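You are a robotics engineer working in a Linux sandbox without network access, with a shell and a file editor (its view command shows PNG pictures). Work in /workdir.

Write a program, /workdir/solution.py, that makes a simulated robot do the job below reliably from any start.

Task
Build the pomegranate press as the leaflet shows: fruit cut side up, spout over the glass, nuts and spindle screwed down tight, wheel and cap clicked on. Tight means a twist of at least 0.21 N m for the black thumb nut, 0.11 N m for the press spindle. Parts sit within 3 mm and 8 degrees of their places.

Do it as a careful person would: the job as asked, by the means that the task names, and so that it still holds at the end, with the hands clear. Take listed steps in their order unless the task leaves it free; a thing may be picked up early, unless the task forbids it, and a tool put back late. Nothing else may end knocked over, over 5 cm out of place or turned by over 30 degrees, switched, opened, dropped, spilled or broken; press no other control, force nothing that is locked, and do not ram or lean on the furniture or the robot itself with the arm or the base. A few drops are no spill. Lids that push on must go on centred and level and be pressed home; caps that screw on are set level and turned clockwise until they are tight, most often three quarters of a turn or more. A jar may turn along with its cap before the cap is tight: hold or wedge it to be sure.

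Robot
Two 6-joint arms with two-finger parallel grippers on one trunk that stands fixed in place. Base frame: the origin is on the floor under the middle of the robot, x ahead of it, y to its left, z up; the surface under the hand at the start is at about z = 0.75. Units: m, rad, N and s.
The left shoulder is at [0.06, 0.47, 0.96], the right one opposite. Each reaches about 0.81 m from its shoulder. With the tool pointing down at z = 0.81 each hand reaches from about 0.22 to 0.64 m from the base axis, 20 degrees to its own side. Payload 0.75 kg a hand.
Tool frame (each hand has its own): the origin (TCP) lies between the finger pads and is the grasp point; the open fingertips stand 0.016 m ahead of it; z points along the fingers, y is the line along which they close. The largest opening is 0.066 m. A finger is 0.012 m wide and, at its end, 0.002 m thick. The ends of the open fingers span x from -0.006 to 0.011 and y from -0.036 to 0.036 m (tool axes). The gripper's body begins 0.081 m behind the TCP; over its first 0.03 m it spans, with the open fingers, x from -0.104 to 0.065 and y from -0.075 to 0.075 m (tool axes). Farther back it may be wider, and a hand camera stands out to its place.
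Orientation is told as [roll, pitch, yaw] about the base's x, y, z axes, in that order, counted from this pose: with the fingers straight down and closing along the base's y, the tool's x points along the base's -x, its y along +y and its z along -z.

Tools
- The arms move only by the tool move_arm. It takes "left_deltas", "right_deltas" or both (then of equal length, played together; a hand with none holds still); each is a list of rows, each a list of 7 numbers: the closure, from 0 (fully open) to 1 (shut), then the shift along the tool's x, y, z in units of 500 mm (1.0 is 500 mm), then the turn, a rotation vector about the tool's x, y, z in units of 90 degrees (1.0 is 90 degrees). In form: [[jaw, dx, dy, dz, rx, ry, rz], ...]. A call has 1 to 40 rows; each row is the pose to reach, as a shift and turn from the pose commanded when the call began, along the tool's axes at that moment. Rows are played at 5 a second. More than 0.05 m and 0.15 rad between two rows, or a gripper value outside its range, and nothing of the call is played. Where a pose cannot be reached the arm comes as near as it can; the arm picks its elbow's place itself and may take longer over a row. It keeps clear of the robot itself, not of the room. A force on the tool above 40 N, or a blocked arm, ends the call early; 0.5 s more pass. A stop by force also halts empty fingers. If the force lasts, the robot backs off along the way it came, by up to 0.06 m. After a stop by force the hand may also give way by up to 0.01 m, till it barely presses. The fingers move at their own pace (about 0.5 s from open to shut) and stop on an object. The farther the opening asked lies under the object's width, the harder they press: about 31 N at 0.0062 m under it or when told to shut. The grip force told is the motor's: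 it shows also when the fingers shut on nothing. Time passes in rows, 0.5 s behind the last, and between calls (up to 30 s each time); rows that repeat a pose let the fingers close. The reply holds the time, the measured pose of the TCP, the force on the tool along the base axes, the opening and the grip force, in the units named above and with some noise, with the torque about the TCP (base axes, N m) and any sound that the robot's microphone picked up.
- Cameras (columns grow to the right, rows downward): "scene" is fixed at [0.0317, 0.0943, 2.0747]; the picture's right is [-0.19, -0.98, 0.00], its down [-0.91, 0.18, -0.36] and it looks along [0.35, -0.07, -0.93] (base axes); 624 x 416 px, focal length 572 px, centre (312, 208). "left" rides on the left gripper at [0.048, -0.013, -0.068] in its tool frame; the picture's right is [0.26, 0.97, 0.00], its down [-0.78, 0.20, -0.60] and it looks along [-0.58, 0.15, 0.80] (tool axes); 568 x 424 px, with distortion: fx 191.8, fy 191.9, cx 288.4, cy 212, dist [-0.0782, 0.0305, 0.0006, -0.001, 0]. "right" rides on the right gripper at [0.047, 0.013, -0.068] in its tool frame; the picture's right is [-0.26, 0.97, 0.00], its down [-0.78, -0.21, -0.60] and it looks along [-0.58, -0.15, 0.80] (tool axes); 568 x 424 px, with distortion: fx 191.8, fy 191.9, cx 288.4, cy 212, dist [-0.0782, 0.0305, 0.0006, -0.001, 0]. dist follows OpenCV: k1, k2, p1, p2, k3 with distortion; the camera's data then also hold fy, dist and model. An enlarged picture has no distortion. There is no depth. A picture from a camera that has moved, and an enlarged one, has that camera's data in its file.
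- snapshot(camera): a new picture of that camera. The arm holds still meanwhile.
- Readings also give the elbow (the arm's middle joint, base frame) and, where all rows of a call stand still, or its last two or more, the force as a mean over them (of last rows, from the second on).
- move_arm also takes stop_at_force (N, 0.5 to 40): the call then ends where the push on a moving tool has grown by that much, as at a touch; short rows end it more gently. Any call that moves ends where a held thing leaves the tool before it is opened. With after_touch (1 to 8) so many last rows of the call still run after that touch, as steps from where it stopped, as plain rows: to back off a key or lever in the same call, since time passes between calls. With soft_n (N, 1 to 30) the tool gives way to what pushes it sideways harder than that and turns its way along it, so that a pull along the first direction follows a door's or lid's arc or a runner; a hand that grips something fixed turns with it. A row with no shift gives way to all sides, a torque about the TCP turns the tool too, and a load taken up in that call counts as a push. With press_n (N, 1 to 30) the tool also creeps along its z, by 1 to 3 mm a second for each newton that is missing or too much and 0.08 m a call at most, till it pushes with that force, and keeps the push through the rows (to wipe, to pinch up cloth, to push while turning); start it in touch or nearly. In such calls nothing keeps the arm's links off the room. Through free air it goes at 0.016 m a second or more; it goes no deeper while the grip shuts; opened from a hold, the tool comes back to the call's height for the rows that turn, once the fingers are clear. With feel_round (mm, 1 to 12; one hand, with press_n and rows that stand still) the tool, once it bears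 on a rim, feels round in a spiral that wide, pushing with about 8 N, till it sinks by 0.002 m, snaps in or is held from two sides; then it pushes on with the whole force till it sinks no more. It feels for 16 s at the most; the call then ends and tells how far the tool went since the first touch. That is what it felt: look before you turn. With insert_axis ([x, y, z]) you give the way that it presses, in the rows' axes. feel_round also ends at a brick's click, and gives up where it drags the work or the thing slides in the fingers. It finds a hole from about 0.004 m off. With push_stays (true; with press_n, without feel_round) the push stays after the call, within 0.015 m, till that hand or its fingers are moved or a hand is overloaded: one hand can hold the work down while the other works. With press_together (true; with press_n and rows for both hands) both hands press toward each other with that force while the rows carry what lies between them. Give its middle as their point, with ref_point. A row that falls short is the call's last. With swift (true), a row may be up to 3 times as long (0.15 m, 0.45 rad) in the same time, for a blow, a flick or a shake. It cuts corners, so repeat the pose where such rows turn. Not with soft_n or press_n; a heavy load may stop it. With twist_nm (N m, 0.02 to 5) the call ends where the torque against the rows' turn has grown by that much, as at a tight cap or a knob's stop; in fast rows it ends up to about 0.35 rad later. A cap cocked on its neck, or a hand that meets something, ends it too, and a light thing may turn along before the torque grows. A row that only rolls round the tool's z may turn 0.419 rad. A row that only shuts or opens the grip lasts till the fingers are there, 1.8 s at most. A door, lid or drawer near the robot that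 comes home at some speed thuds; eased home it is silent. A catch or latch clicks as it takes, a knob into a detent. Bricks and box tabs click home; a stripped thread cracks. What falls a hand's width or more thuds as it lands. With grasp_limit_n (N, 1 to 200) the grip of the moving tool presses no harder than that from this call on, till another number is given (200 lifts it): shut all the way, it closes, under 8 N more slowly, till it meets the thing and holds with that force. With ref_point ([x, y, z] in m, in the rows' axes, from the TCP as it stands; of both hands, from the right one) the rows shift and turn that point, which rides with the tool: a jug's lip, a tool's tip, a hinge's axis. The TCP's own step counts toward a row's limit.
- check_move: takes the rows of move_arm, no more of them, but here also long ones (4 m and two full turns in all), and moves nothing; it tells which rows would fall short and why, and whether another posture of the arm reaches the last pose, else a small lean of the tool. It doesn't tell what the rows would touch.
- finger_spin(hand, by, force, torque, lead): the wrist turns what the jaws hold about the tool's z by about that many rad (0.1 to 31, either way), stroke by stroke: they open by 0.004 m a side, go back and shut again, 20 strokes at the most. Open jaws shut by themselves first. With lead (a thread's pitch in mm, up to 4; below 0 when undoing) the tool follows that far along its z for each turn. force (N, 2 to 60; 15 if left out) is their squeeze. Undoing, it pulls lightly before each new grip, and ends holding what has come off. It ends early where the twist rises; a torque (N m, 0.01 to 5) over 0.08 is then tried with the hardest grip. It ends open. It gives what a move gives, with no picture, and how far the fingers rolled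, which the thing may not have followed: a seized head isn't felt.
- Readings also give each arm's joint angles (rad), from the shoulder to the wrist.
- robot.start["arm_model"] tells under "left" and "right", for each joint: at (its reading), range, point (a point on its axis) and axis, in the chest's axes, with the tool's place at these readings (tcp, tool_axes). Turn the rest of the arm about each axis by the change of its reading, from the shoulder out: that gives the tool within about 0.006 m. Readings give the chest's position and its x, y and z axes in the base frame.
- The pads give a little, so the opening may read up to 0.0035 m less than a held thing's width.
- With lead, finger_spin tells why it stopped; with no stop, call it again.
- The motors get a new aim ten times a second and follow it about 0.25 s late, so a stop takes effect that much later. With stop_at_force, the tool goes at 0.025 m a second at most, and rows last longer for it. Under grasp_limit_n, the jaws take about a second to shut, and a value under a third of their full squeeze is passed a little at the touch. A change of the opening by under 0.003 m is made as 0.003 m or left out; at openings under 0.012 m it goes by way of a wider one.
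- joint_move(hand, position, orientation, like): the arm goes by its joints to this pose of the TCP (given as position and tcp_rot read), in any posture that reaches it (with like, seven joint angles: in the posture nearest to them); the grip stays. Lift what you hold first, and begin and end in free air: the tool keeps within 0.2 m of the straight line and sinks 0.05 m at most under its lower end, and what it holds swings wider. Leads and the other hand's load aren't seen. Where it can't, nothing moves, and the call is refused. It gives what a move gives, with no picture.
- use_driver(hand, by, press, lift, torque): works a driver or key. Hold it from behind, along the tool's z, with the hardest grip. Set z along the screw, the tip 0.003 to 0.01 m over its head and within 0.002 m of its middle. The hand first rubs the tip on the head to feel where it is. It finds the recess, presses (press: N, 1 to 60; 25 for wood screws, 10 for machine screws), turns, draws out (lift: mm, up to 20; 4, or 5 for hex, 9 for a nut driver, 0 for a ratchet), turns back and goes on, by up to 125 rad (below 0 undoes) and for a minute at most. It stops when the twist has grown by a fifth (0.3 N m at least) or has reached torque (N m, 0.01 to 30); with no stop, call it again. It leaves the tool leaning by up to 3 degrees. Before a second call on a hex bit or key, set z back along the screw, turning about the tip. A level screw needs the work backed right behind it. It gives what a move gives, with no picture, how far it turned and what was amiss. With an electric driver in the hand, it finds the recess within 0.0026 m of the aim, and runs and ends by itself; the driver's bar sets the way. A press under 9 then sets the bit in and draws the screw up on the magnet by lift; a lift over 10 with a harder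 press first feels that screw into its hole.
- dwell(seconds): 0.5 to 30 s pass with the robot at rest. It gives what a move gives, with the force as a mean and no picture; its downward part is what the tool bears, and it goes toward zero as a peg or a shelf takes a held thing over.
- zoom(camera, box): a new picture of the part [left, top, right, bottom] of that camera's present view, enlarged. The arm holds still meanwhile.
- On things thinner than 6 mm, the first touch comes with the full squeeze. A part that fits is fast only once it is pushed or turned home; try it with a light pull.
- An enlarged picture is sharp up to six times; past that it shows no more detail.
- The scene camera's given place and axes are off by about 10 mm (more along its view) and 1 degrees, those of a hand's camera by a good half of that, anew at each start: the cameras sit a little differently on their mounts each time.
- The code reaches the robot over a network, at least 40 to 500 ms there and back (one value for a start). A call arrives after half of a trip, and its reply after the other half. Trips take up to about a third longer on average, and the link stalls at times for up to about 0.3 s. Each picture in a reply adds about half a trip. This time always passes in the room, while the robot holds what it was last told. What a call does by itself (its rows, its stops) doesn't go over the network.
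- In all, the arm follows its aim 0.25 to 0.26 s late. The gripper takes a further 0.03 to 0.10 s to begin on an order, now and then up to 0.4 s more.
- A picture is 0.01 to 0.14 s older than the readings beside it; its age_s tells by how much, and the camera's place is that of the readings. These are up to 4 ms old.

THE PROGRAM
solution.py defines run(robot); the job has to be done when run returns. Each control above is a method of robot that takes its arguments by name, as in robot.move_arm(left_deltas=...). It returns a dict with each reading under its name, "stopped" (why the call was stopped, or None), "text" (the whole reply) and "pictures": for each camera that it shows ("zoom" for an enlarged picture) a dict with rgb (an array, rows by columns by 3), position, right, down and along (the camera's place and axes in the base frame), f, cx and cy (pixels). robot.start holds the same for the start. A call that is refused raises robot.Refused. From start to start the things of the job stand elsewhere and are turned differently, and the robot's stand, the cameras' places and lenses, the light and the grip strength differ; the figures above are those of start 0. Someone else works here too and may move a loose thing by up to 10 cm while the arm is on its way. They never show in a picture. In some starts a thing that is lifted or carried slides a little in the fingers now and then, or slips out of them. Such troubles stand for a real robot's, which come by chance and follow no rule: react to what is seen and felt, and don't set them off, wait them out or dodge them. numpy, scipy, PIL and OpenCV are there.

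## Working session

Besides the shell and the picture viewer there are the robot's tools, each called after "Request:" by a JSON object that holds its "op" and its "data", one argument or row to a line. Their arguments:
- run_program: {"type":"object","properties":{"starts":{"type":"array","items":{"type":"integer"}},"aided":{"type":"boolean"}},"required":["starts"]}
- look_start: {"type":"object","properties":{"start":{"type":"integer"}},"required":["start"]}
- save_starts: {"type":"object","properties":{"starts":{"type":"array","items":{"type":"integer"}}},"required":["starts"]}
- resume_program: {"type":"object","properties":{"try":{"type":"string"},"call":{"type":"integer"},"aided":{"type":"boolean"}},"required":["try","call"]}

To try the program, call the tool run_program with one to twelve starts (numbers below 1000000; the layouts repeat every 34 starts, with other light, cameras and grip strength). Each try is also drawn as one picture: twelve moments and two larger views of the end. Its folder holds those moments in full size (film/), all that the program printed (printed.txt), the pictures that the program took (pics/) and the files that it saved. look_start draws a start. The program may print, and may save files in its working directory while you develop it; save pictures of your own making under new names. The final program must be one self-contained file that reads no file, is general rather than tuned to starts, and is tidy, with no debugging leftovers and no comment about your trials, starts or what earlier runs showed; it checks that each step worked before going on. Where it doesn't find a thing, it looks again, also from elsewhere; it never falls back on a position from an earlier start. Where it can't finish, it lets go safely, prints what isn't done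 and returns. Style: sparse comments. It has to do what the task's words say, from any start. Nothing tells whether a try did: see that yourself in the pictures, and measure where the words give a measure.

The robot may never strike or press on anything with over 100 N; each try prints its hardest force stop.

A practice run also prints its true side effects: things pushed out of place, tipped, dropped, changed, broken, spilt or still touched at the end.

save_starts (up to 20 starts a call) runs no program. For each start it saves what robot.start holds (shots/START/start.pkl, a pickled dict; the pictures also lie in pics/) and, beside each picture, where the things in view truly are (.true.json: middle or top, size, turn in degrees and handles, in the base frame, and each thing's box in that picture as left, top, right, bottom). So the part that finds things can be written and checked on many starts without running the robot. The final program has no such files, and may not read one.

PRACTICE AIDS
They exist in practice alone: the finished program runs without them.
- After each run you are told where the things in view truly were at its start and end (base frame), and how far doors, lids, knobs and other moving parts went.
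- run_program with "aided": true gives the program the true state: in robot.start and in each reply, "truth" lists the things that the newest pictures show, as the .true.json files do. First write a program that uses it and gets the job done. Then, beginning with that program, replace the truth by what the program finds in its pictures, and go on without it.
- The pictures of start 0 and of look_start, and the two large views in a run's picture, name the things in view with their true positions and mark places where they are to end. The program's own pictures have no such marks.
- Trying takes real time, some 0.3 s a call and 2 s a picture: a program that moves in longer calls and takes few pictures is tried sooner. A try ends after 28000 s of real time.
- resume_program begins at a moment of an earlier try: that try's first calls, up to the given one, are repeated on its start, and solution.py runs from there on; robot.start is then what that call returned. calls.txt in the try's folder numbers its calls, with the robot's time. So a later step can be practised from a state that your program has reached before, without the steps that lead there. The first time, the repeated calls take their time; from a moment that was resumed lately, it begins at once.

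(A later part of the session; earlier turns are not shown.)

View /workdir/v/ends.png

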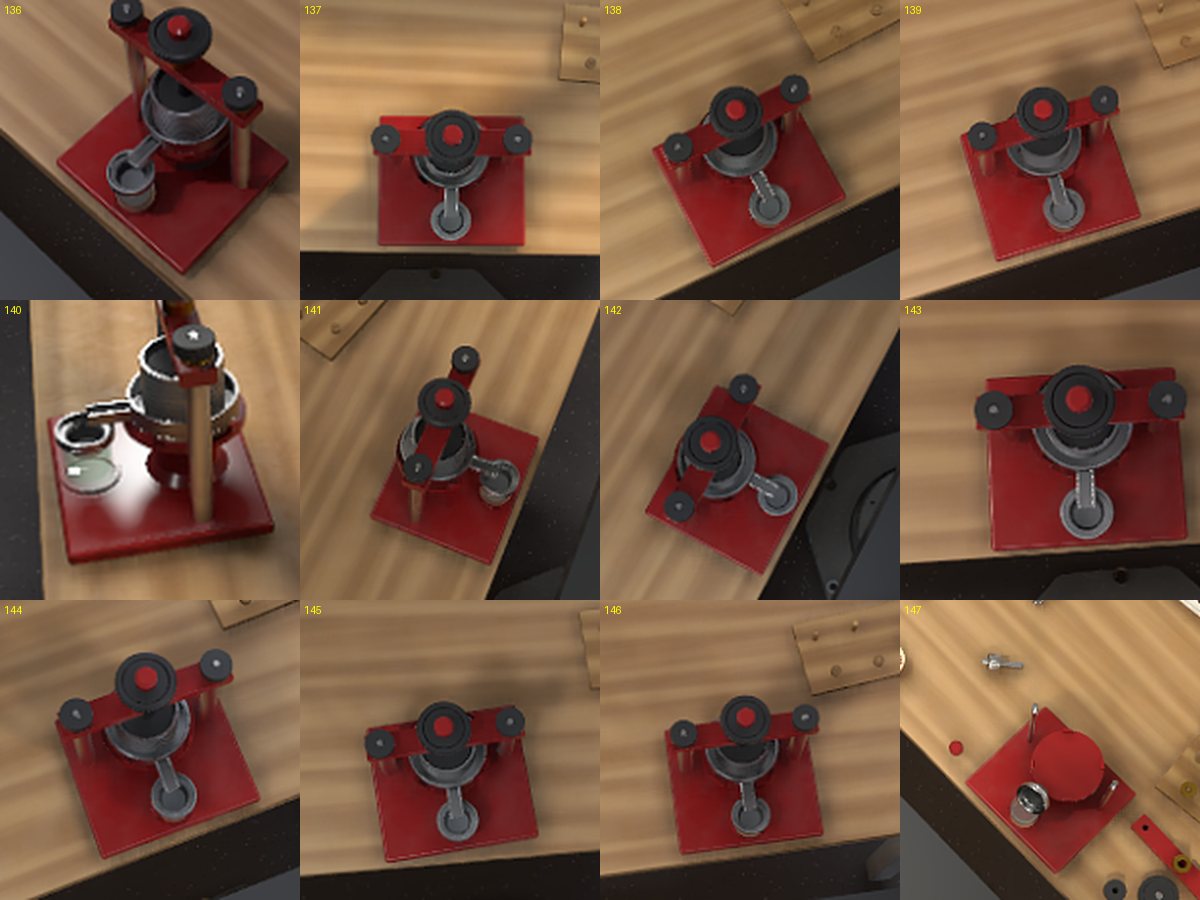

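```bash
cd /workdir && cat src/h_cell.py src/k_job.py
```

```text
# ---------------------------------------------------------------- the workplace

TRUNK = np.array([[0, 0, 0.18, 0.7, 0, 0, 0, 0.85, 1, 0]] + [[0.06, y, 0, 0, 0.1, 0, 0, 1.04, 1, 0] for y in (-0.47, 0.47)])
PARTS = ["glass", "strainer", "pan", "disc", "fruit", "basket", "plate", "column", "column", "crossbar",
         "washer", "washer", "nut", "nut", "spindle", "wheel", "cap"]
UNFASTENED = set(PARTS[:7])


class Cell:
    """Knows the arms, the cameras and where the things are."""

    def __init__(self, robot):
        self.robot = robot
        self.arms = [Arm(robot, side) for side in HANDS]
        self.camera = FixedCamera(robot.start["pictures"]["scene"])
        self.calibration = Calibration([*self.arms, self.camera])
        self.base = Thing("base")
        self.things = [self.base]
        self.clutter, self.rack, self.ground = TRUNK, None, None

    def obstacles(self, *without):
        standing = [t for t in self.things if t.T is not None and t.holder is None and t not in without]
        return np.vstack([self.clutter] + [t.obstacles() for t in standing])

    def rest(self, arm):
        """Joint readings off to the side, and farther round where the hand would be right before the scene camera."""
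        T = hand_pose((0.15, -0.62 * arm.sign, 1.08), -0.9 * arm.sign, 0)
        return arm.readings(T) - (0.45 * (norm((self.camera.nominal - T)[:3, 3]) < 0.5), 0, 0, 0, 0, 0)

    def park(self, arm):
        if norm(arm.q - self.rest(arm)) > 0.1:
            self.travel(arm, self.rest(arm), False)

    def travel(self, arm, goal, alone=True, **options):
        for other in self.arms:
            if alone and other is not arm:
                self.park(other)
        legs = route(arm, arm.q, goal, self.obstacles(), arm.opening, arm.load(), **options)
        if legs is None:
            raise Trouble(f"no free way for the {arm.side} arm")
        arm.follow(legs)

    def make_room(self):
        for arm in self.arms:
            up = lifted(arm, arm.q, 1.06) or [arm.q]
            arm.follow([up, list(np.linspace(up[-1], self.rest(arm), 40))])

    def viewpoints(self, arm, place, marks):
        """Joint readings, well above everything near a place, from which the hand's camera shows these marks."""
        random, found, hand = np.random.default_rng(1), [], fingers(FULL_OPENING, 3)
        for _ in range(4000):
            point = place + random.uniform((-0.26, -0.22, 0.25), (0, 0.22, 0.32))
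            T = hand_pose(point, random.uniform(-2.2, 2.2), random.uniform(-35, 50) * DEG)
            q = arm.readings(T) if 0.28 < point[0] < 0.6 else None
            if q is None or q[2] < 0.6 or abs(q[3]) > 1.3 or abs(q[5]) > 2.6 or q[4] < 0.4:
                continue
            local = apply(inv(arm.camera(q)[0]), marks)
            if (np.abs(local[:, :2]) < (0.95, 0.75) * local[:, 2:]).all():
                if hand.hides(apply(inv(T), marks), arm.mount[:3, 3]).mean() < 0.1:
                    found.append(q)
        return [q for q in found[:200] if clearance(arm, q, self.obstacles(), FULL_OPENING) > 0.04]

    def sight_base(self, arm):
        calibration, place = self.calibration, len(self.calibration.places) - 1
        T, doubt = calibration.places[place], calibration.doubt(arm, arm.q, place)
        blur = 2 * norm(doubt[:3]).max()
        view = arm.look(np.vstack([apply(T, BASE.corners) + d for d in np.r_[np.eye(3), -np.eye(3)] * blur]), 1.05)
        doubt = np.c_[doubt, spread(3, 0.7)]
        fit = locate_in_depth([(view, arm.blockers())], BASE, T, root(doubt @ doubt.T), range(-24, 25, 8))
        keep(view, [(BASE, fit.T)], "cal")  #DBG
        log(f"sight {arm.side} score {fit.score:.2f} n {fit.count} surprise {fit.surprise:.1f} {mmdeg(offset(T, fit.T))}")  #DBG
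        if fit.score < 0.38 or fit.count < 60:
            return False
        calibration.add(arm, arm.q, place, view, fit)
        self.base.T = calibration.places[place]
        return True

    def sight_fingers(self, arm):
        shape = Shape(*fingers(arm.opening).solids[::2], *finger_windows(arm.opening))
        view = arm.look(apply(arm.T, [(x, y, z) for x in (-0.01, 0.02) for y in (-0.045, 0.045) for z in (-0.015, 0.02)]))
        fit = locate_in_depth([(view, ())], shape, arm.T, 2 * self.calibration.doubt(arm, arm.q, None), range(-9, 10, 3))
        keep(view, [(shape, fit.T)], "fingers")  #DBG
        log(f"fingers {arm.side} score {fit.score:.2f} n {fit.count} surprise {fit.surprise:.1f} {mmdeg(offset(arm.T, fit.T))}")  #DBG
        if fit.score > 0.38:
            self.calibration.add(arm, arm.q, None, view, fit)
        return fit.score > 0.38

    def calibrate(self, arm, views=7):
        """Looks at the base from the postures that tell the most about the arm's errors."""
        calibration, done, fingers_seen = self.calibration, 0, 0
        options = self.viewpoints(arm, self.base.T[:3, 3], apply(self.base.T, self.base.kind.skin[::9]))

        def worth(q):
            C, target, J = calibration.chain_of(arm, q, len(calibration.places) - 1)
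            far = norm(C[:3, 3] - target[:3, 3]) / 0.3
            J = np.linalg.solve(spread(0.5 * far ** 2, 0.15 * far), J)
            return np.linalg.slogdet(np.eye(6) + J @ calibration.covariance @ J.T)[1] - 0.2 * norm(q - arm.q)

        for _ in range(min(views + 5, len(options))):
            q = options.pop(max(range(len(options)), key=lambda k: worth(options[k])))
            self.travel(arm, q, gap=0.035)
            done += self.sight_base(arm)
            if done >= 3 and fingers_seen < 3:
                fingers_seen += self.sight_fingers(arm)
            if done == views:
                return calibration.weed()
        raise Trouble(f"the {arm.side} camera does not find the base")

    def get_bearings(self):
        self.make_room()
        view = overview(self.robot, self.camera)
        fit = find_base(TopView(view))
        if fit is None:
            raise Trouble("the base is not to be seen")
        self.calibration.new_place(fit.T)
        self.calibration.add(self.camera, None, len(self.calibration.places) - 1, view, fit)
        self.base.T = self.calibration.places[-1]
        for arm in self.arms:
            self.calibrate(arm)
        self.rack = Thing("rack", level(find_rack(self.look_over()).T))
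        self.things += [self.rack] + [Thing(name) for name in PARTS]
        for name, seats in RACK_SEATS.items():
            for thing, at in zip(self.named(name), seats):
                thing.mount(self.rack, frame(np.array(at) * MM))

    def named(self, name):
        return [thing for thing in self.things if thing.name == name]

    def look_over(self):
        for arm in self.arms:
            self.park(arm)
        view = overview(self.robot, self.camera)
        keep(view, [], "over")  #DBG
        return TopView(view)

    def assembly(self, carrier, skip=()):
        """The shape of the base or the rack with all that sits on it, and those things."""
        things = [t for t in self.things if t.parent is carrier and t not in skip]
        return Shape(*carrier.kind.shape.solids, *[Posed(t.kind.shape, t.pose) for t in things]), things

    def follow_up(self, top, carrier, finder):
        """Notices when the base or the rack has been moved."""
        shape, _ = self.assembly(carrier)
        fit = top.fit(shape, level(carrier.T), shift=3, turn=1)
        log(f"  {carrier.name} {fit.score:.2f} {mmdeg(offset(level(carrier.T), fit.T))}")  #DBG
        anew = finder(top) if fit.score < 0.4 else None
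        if anew is not None:
            anew = top.fit(shape, level(anew.T), shift=3, turn=1)
            log(f"  {carrier.name} anew {anew.score:.2f} {mmdeg(offset(level(carrier.T), anew.T))}")  #DBG
            fit = anew if anew.score > fit.score + 0.1 else fit
        move = offset(carrier.T, fit.T)
        if fit.score > 0.3 and (norm(move[:2]) > 5 * MM or abs(move[5]) > 2 * DEG):
            carrier.T = level(fit.T)

    def search(self, thing):
        """Looks for a thing with the hands' cameras, first where it was lost and where the table is hidden from above."""
        eye, known = self.camera.nominal[:3, 3], [t for t in self.things if t.T is not None]
        behind = [level(t.T)[:3, 3] + 0.11 * unit((t.T[:3, 3] - eye) * (1, 1, 0)) for t in (self.base, self.rack)]
        last = [] if thing.lost_at is None else [np.r_[thing.lost_at[:2], TABLE]]
        for place in last + behind + [np.array([x, y, TABLE]) for x in (0.5, 0.33) for y in (0.35, 0.05, -0.25)]:
            marks = place + [0.06 * heading(a) for a in range(6)]

            def worth(option):
                C = option[0].camera(option[1])[0]
                hidden = np.any([t.kind.shape.hides(apply(inv(t.T), marks), apply(inv(t.T), C[:3, 3])) for t in known], 0)
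                return unit(C[:3, 3] - place)[2] - C[2, 2] - hidden.mean()

            options = [(arm, q) for arm in self.arms for q in self.viewpoints(arm, place + (0.1, 0, 0), marks)[:40]]
            if options:
                arm, q = max(options, key=worth)
                self.travel(arm, q, gap=0.035)
                view = arm.look(place + 2.5 * (marks - place))
                keep(view, [], "search")  #DBG
                top = TopView(view)
                for found in survey(top, [thing], known, None, 2) or survey(top, [thing], known, self.base, 2):
                    thing.T = found.T
                    middles = np.insert(self.clutter[:, :2], 2, thing.middle[2], 1)
                    self.clutter = self.clutter[distances(middles, thing.obstacles(), False) > 0.015]
                    return
        thing.mirages = []
        raise Trouble(f"the {thing.name} is not to be seen")

    def take_stock(self):
        """Finds the loose parts anew; one that is hidden from above is taken to be where it was last seen."""
        top = self.look_over()
        self.follow_up(top, self.base, find_base)
        self.follow_up(top, self.rack, find_rack)
        loose = [t for t in self.things if t.name in PARTS and t.parent is None]
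        known = [t for t in self.things if t not in loose]
        found, hidden = survey(top, loose, known), top.cover([t for t in known if t is not self.rack])
        pairs = [(1 if old.T is None else norm(offset(old.T, new.T)[:3]), old, new)
                 for old in loose for new in found if old.name == new.name]
        for _, old, new in sorted(pairs, key=lambda pair: pair[0]):
            if old in loose and new in found:
                if old.T is None or not lies(new.T) or norm(apply(inv(old.T) @ new.T, new.kind.skin) - new.kind.skin).max() > 0.012:
                    old.T = new.T
                loose.remove(old)
                found.remove(new)
        for thing in loose:
            if thing.T is not None and hidden[top.cover([thing], 0)].sum() < 0.25 * top.cover([thing], 0).sum():
                thing.lost_at, thing.T = thing.middle, None
            if thing.T is None:
                self.seek_aloft(top, thing)
            log(f"not found {thing.name} {thing.T is not None}")  #DBG
        self.clutter = np.vstack([TRUNK, find_clutter(top, [t for t in self.things if t.T is not None])])
        self.ground = Ground(top)

    def account_for(self, things):
        for thing in things:
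            if thing.T is None:
                self.search(thing)

    def seek_aloft(self, top, thing):
        """Looks whether a lost thing has fallen into one of its seats, or onto the board of the base or the rack."""
        places = [(self.rack, frame(np.array(at) * MM)) for at in RACK_SEATS.get(thing.name, ())]
        places += [(self.base, thing.seat.start())] if thing.seat else []
        others = [t for t in self.things if t.T is not None]
        for parent, pose in places:
            if not any(t.name == thing.name and norm(offset(t.T, parent.T @ pose)[:3]) < 0.01 for t in others):
                score = top.fit(thing.kind.shape, parent.T @ pose, others, turn=3.0 if thing.kind.symmetry else 0.0).score
                log(f"  in seat {thing.name} {parent.name} {score:.2f}")  #DBG
                if score > 0.42:
                    return thing.mount(parent, pose)
        for deck in (self.rack, self.base):
            for found in survey(top, [thing], others, deck):
                thing.T = found.T
                return

    def blockers(self, arm, *skip):
        return arm.blockers() + [(t.kind.shape, t.T) for t in self.things if t.T is not None and t not in skip]

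    def aim(self, arm, thing, margin):
        corners = apply(thing.T, thing.kind.skin)
        return arm.look(np.vstack([corners + d for d in np.r_[np.eye(3), -np.eye(3)] * margin]), 1.05)

    def sight(self, arm, thing, shift, turn, view=None, pivot=None):
        """Fits a thing to a picture of the hand's camera; shift and turn tell how sure its pose is, about a pivot."""
        view = view or self.aim(arm, thing, 2.5 * max(shift) * MM)
        pivot = frame(apply(thing.T, (0, 0, thing.kind.at))) if pivot is None else pivot
        doubt = lever(pivot[:3, 3], thing.T[:3, 3]) @ spread(shift, turn, pivot[:3, :3])
        blockers = self.blockers(arm, thing)
        fit = locate([(view, blockers)], thing.kind.shape, thing.T, doubt)
        if fit.score < 0.5:
            wider = locate_widely(view, blockers, thing.kind.shape, thing.T, 4 * doubt)
            log(f"  wider {fit.score:.2f} {wider.score:.2f} n {fit.count} {wider.count} {mmdeg(offset(fit.T, wider.T))}")  #DBG
            if any(wider.score > fit.score + gain and wider.count > share * fit.count for gain, share in ((0.12, 0.6), (0.3, 0.3))):
                fit = wider
        keep(view, [(thing.kind.shape, fit.T)], thing.name)  #DBG
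        log(f"  sight {thing.name} score {fit.score:.2f} n {fit.count} surprise {fit.surprise:.1f} {mmdeg(offset(thing.T, fit.T))}")  #DBG
        return fit

    def sight_press(self, arm, shift=2.0, turn=0.4, views=(), skip=()):
        """Measures the base, with all that is built on it, where the hand's camera sees it now."""
        shape, built = self.assembly(self.base, skip)
        views = [self.aim(arm, self.base, 2 * shift * MM), *views]
        blockers = self.blockers(arm, self.base, *built)
        prior, middle = level(self.base.T), self.base.T[:3, 3] + 0.1 * UP
        doubt = lever(middle, prior[:3, 3]) @ spread([shift, shift, 2], [0.4, 0.4, turn])
        sights = [(view, blockers) for view in views]
        fit = locate(sights, shape, prior, doubt, 2)
        if fit.score < 0.42:
            wider = locate_in_depth(sights, shape, prior, 3 * doubt, (-6, 0, 6))
            log(f"  wider press {fit.score:.2f} {wider.score:.2f} n {fit.count} {wider.count} {mmdeg(offset(fit.T, wider.T))}")  #DBG
            fit = wider if wider.score > fit.score + 0.04 and wider.count > 0.6 * fit.count else fit
        [keep(view, [(shape, fit.T)], "press") for view in views[::2]]  #DBG
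        log(f"  sight press score {fit.score:.2f} n {fit.count} surprise {fit.surprise:.1f} {mmdeg(offset(prior, fit.T))}")  #DBG
        if fit.score < 0.31:
            raise Trouble("the press is not where it was")
        self.base.T = fit.T


# ---------------------------------------------------------------- the job

class Seat:
    """A part's place on the base, and how far above where it is let go it begins to engage (mm).

    `over` names the parts on which it is centred, wherever they have come to sit; a `loose` seat does not centre it.
    A part that clicks on rests `click` too high till it is pressed home.
    """

    def __init__(self, name, at, rise, over=(), loose=False, thread=None, click=0):
        self.name, self.at, self.rise = name, np.array(at) * MM, rise * MM
        self.over, self.loose, self.thread, self.click = over, loose, thread, click * MM
        self.guides, self.part, self.slack = [], None, max(2.8, rise / 30) * MM
        self.steps = self.setbacks = 0

    def pose(self):
        centres = [thing.pose[:2, 3] for thing in self.guides] + [self.at[:2]]
        return frame((*np.mean(centres, 0), self.at[2]))

    def start(self):
        """Where the part is let go: in its place, at the start of its thread or on its catch."""
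        return raised(self.pose(), self.thread.travel if self.thread else self.click)

    @property
    def ringed(self):
        """Those of the guides that lie free till this part is round them."""
        return [thing for thing in self.guides if thing.seat.rise == 0]

    @property
    def herded(self):
        """Those of the guides that stand loose on the axis of the press."""
        return [thing for thing in self.guides if thing.seat.loose and not self.at[:2].any()]

    @property
    def tender(self):
        """The things that a part which feels for its way would push about."""
        return self.ringed + [t for thing in self.guides for inner in thing.seat.ringed for t in (inner, thing)]

    def is_filled(self):
        if self.part.parent is None or any(norm(thing.pose[:2, 3] - self.at[:2]) > 2.7 * MM for thing in self.ringed):
            return False
        return norm(self.part.pose[:2, 3] - self.at[:2]) < 3.5 * MM


def seats():
    return [Seat("glass", (0, RING_Y, 15.8), 4.2, loose=True),
            Seat("strainer", (0, RING_Y, 45.8), 12, ["glass"], loose=True),
            Seat("pan", (0, 0, 72), 7),
            Seat("disc", (0, 0, 76), 7, ["pan"]),
            Seat("fruit", (0, 0, 85), 0, ["disc"], loose=True),
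            Seat("basket", (0, 0, 76), 36, ["disc", "fruit"], loose=True),
            Seat("plate", (0, 0, 112), 14.2, ["basket"], loose=True),
            *[Seat("column", (x, 0, 15.8), 176.4) for x in (-ROD_X, ROD_X)],
            Seat("crossbar", (0, 0, 155.8), 36.4),
            *[Seat("washer", (x, 0, 169.8), 22.4) for x in (-ROD_X, ROD_X)],
            *[Seat("nut", (x, 0, 173.8), 10.9, thread=Thread(7.5, 1.25, 0.3)) for x in (-ROD_X, ROD_X)],
            Seat("spindle", (0, 0, 144), 28, ["crossbar"], thread=Thread(10.2, 1.7, 0.18)),
            Seat("wheel", (0, 0, 198), 9, ["crossbar"], click=2),
            Seat("cap", (0, 0, 212.4), 4.8, ["wheel"], click=1.4)]


class Builder(Fastener):
    """Works through the leaflet's steps."""

    def __init__(self, robot):
        super().__init__(robot)
        self.to_do, self.done, self.sited = seats(), [], False

    def candidates(self, seat):
        """The thing that sits badly in a seat, or else the loose ones that fit it."""
        things = [t for t in self.named(seat.name) if t.parent is not self.base or t.seat is seat]
        if all(t.T is None for t in things):
            self.search(things[0])
        things = [t for t in things if t.parent is self.base] or [t for t in things if t.T is not None]
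        for thing in things:
            self.examine(thing)
            if thing.name in REVERSIBLE and lies(thing.T):
                self.choose_top(thing)
        return things

    def plan(self, seat):
        """The thing for a seat, the way to take it, and the spot where it changes hands or grip, if it has to."""
        random = np.random.default_rng(seat.steps)

        def best(source, target):
            ways = carries(self.arms, source, target)
            return sorted(ways, key=lambda way: way.price + 0.3 * seat.setbacks * random.normal())[:1]

        goal, options = self.base.T @ seat.start(), []
        ends = {t: (self.source(t), self.stances(t, goal, seat.rise + HOVER + 2 * MM, True)) for t in self.candidates(seat)}
        for thing, (source, target) in ends.items():
            options += [(way.price, thing, way, None) for way in best(source, target)]
        for thing, (source, target) in ends.items():
            for near, enough in ((MIDDLE, 4.5), (thing.T[:2, 3], 7), (goal[:2, 3], 9)):
                for spot in self.spots(thing, near) if all(option[0] > enough for option in options) else ():
                    stop = self.stances(thing, spot, 0.02)
                    for way in best(source, stop):
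                        onward = min([20 + 20 * norm(spot[:2, 3] - MIDDLE)] + [other.price for other in best(stop, target)])
                        options.append((1.3 + max(way.price, onward) + 0.3 * min(way.price, onward), thing, way, spot))
        if not options:
            loose = [thing for thing in ends if thing.parent is None]
            if loose and not any(self.clear_round(thing) for thing in loose):
                loose[0].lose("cannot be taken where it seems to be")
            raise Trouble(f"no way is found to bring the {seat.name} to its place")
        log(f"plan {seat.name} {sorted((round(float(o[0]), 1), o[3] is None) for o in options)[:4]}")  #DBG
        return min(options, key=lambda option: option[0])[1:]

    def install(self, seat):
        """Does the next piece of work on a seat; tells whether its part is in place for good."""
        seat.guides = [self.named(name)[0] for name in seat.over]
        if seat.part is not None and seat.part.parent is self.base:
            return self.screw_down(seat.part, seat) if seat.thread else self.click_on(seat.part, seat)
        for thing in self.named(seat.name):
            if thing.T is not None and thing.kind is not KINDS[seat.name]:
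                self.turn_over(thing)
                return False
        thing, way, spot = self.plan(seat)
        if spot is not None:
            self.move_over(way, thing, spot)
            return False
        self.pick(way.arm, thing, way.grip)
        thing.seat, seat.part, way.arm.clicked = seat, None, False
        self.fit_in(way.arm, seat, way.turn)
        self.put(way.arm, self.base)
        clicked = bool(seat.click) and way.arm.clicked
        excess = self.inspect(way.arm, thing, seat.pose() if clicked else seat.start())
        if not clicked and (abs(excess) > seat.slack or not self.centre(way.arm, thing, way.grip)):
            raise Trouble(f"the {thing.name} does not sit right")
        seat.part = thing
        return clicked or not (seat.click or seat.thread)

    def click_on(self, thing, seat):
        arm = self.push_home(thing)
        excess = self.inspect(arm, thing, seat.pose())
        if not arm.clicked and excess > seat.click / 2:
            seat.part = thing if excess < seat.click + seat.slack else None
            raise Trouble(f"the {thing.name} has not clicked on")
        return True

    def step(self):
        self.let_go()
        if self.rack is None:
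            return self.get_bearings()
        begun = any(t.seat is self.to_do[0] and t.parent is self.base for t in self.things)
        if self.done and not begun and not self.done[-1].is_filled():
            self.done[-1].part = None
            self.to_do.insert(0, self.done.pop())
        self.take_stock()
        if self.to_do[0].setbacks < 3:
            self.account_for([thing for thing in self.things if thing.dropped or not self.sited])
        too_far = self.headroom(self.base.T) < 0 and all(t.parent is not self.base for t in self.named("column"))
        self.sited = not too_far and (self.sited or self.to_do[0].setbacks > 2 or not self.shut_in(self.base.T))
        if not self.sited:
            self.sited = self.bring_base_nearer()
        elif not begun and self.to_do[0].steps < 12 and self.fetch_forward():
            return
        elif self.install(self.to_do[0]):
            self.done.append(self.to_do.pop(0))

    def build(self):
        while self.to_do and self.to_do[0].setbacks < 7 and self.to_do[0].steps < 20:
            seat = self.to_do[0]
            seat.steps += 1
            try:
                self.step()
            except (Trouble, self.robot.Refused) as trouble:
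                print(f"Setback with the {seat.name}: {trouble}")
                log("TROUBLE", trouble)  #DBG
                seat.setbacks += 1
            checkpoint(self)  #DBG

    def unload(self):
        """Lowers whatever is still held till it bears on something, and opens the hand."""
        for arm in self.arms:
            if arm.held is not None:
                self.sink(arm, raised(arm.T, TABLE - apply(arm.T, arm.load())[:, 2].min()), 0, 0.006, stop_at_force=18)
                self.put(arm, None)

    def stand_back(self):
        for action in (self.let_go, self.unload, self.make_room):
            try:
                action()
            except (Trouble, self.robot.Refused) as trouble:
                print(f"While standing back: {trouble}")


def run(robot):
    builder = Builder(robot)
    try:
        builder.build()
    finally:
        builder.stand_back()
    if builder.to_do:
        print("Not done:", ", ".join(seat.name for seat in builder.to_do))
    else:
        print("The press is built.")
```

```bash
cd /workdir && ./F 057_start147 "plan strainer" "not to be seen" | cut -c1-200 | head -80; ls runs/057_start147/k | tail -70 | tr '\n' ' '
```

```text
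plan strainer [(0.9, True)]
pick strainer left az 330 tilt 0 1
 [k 45] sight strainer score 0.70 n 791 [ 1. 0.8 0.4 0. 0. -0. ]
settle 2 [-1.4 0. 1.7 0.1 0.1 -0.1]
settle 3 [-0.9 0.1 -0.3 -0.2 0.2 -0. ]
 vantage 0.74 [44. 0. 40.]
 [k 46] sight strainer score 0.74 n 800 [-0.2 0.3 -7.9 0.9 2.6 0. ]
 [k 47] [k 48] sight press score 0.50 n 1853 [-0.2 -0.4 -0.1 -0. 0.1 -0.1]
TROUBLE the strainer has left the fingers
=== checkpoint 305 cpu 100 next strainer
 [k 49] in seat strainer base 0.22
not found strainer False
 [k 50] [k 51] [k 52] [k 53] [k 54] [k 55] [k 56] [k 57] [k 58]TROUBLE the strainer is not to be seen
074_search.jpg 074_search.pkl 075_search.jpg 075_search.pkl 076_search.jpg 076_search.pkl 077_search.jpg 077_search.pkl 078_search.jpg 078_search.pkl 079_over.jpg 079_over.pkl 080_search.jpg 080_search.pkl 081_search.jpg 081_search.pkl 082_search.jpg 082_search.pkl 083_search.jpg 083_search.pkl 084_search.jpg 084_search.pkl 085_search.jpg 085_search.pkl 086_search.jpg 086_search.pkl 087_search.jpg 087_search.pkl 088_search.jpg 088_search.pkl 089_over.jpg 089_over.pkl 090_search.jpg 090_search.pkl 091_search.jpg 091_search.pkl 092_search.jpg 092_search.pkl 093_search.jpg 093_search.pkl 094_search.jpg 094_search.pkl 095_search.jpg 095_search.pkl 096_search.jpg 096_search.pkl 097_search.jpg 097_search.pkl 098_search.jpg 098_search.pkl 099_over.jpg 099_over.pkl 100_search.jpg 100_search.pkl 101_search.jpg 101_search.pkl 102_search.jpg 102_search.pkl 103_search.jpg 103_search.pkl 104_search.jpg 104_search.pkl 105_search.jpg 105_search.pkl 106_search.jpg 106_search.pkl 107_search.jpg 107_search.pkl 108_search.jpg 108_search.pkl 
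```

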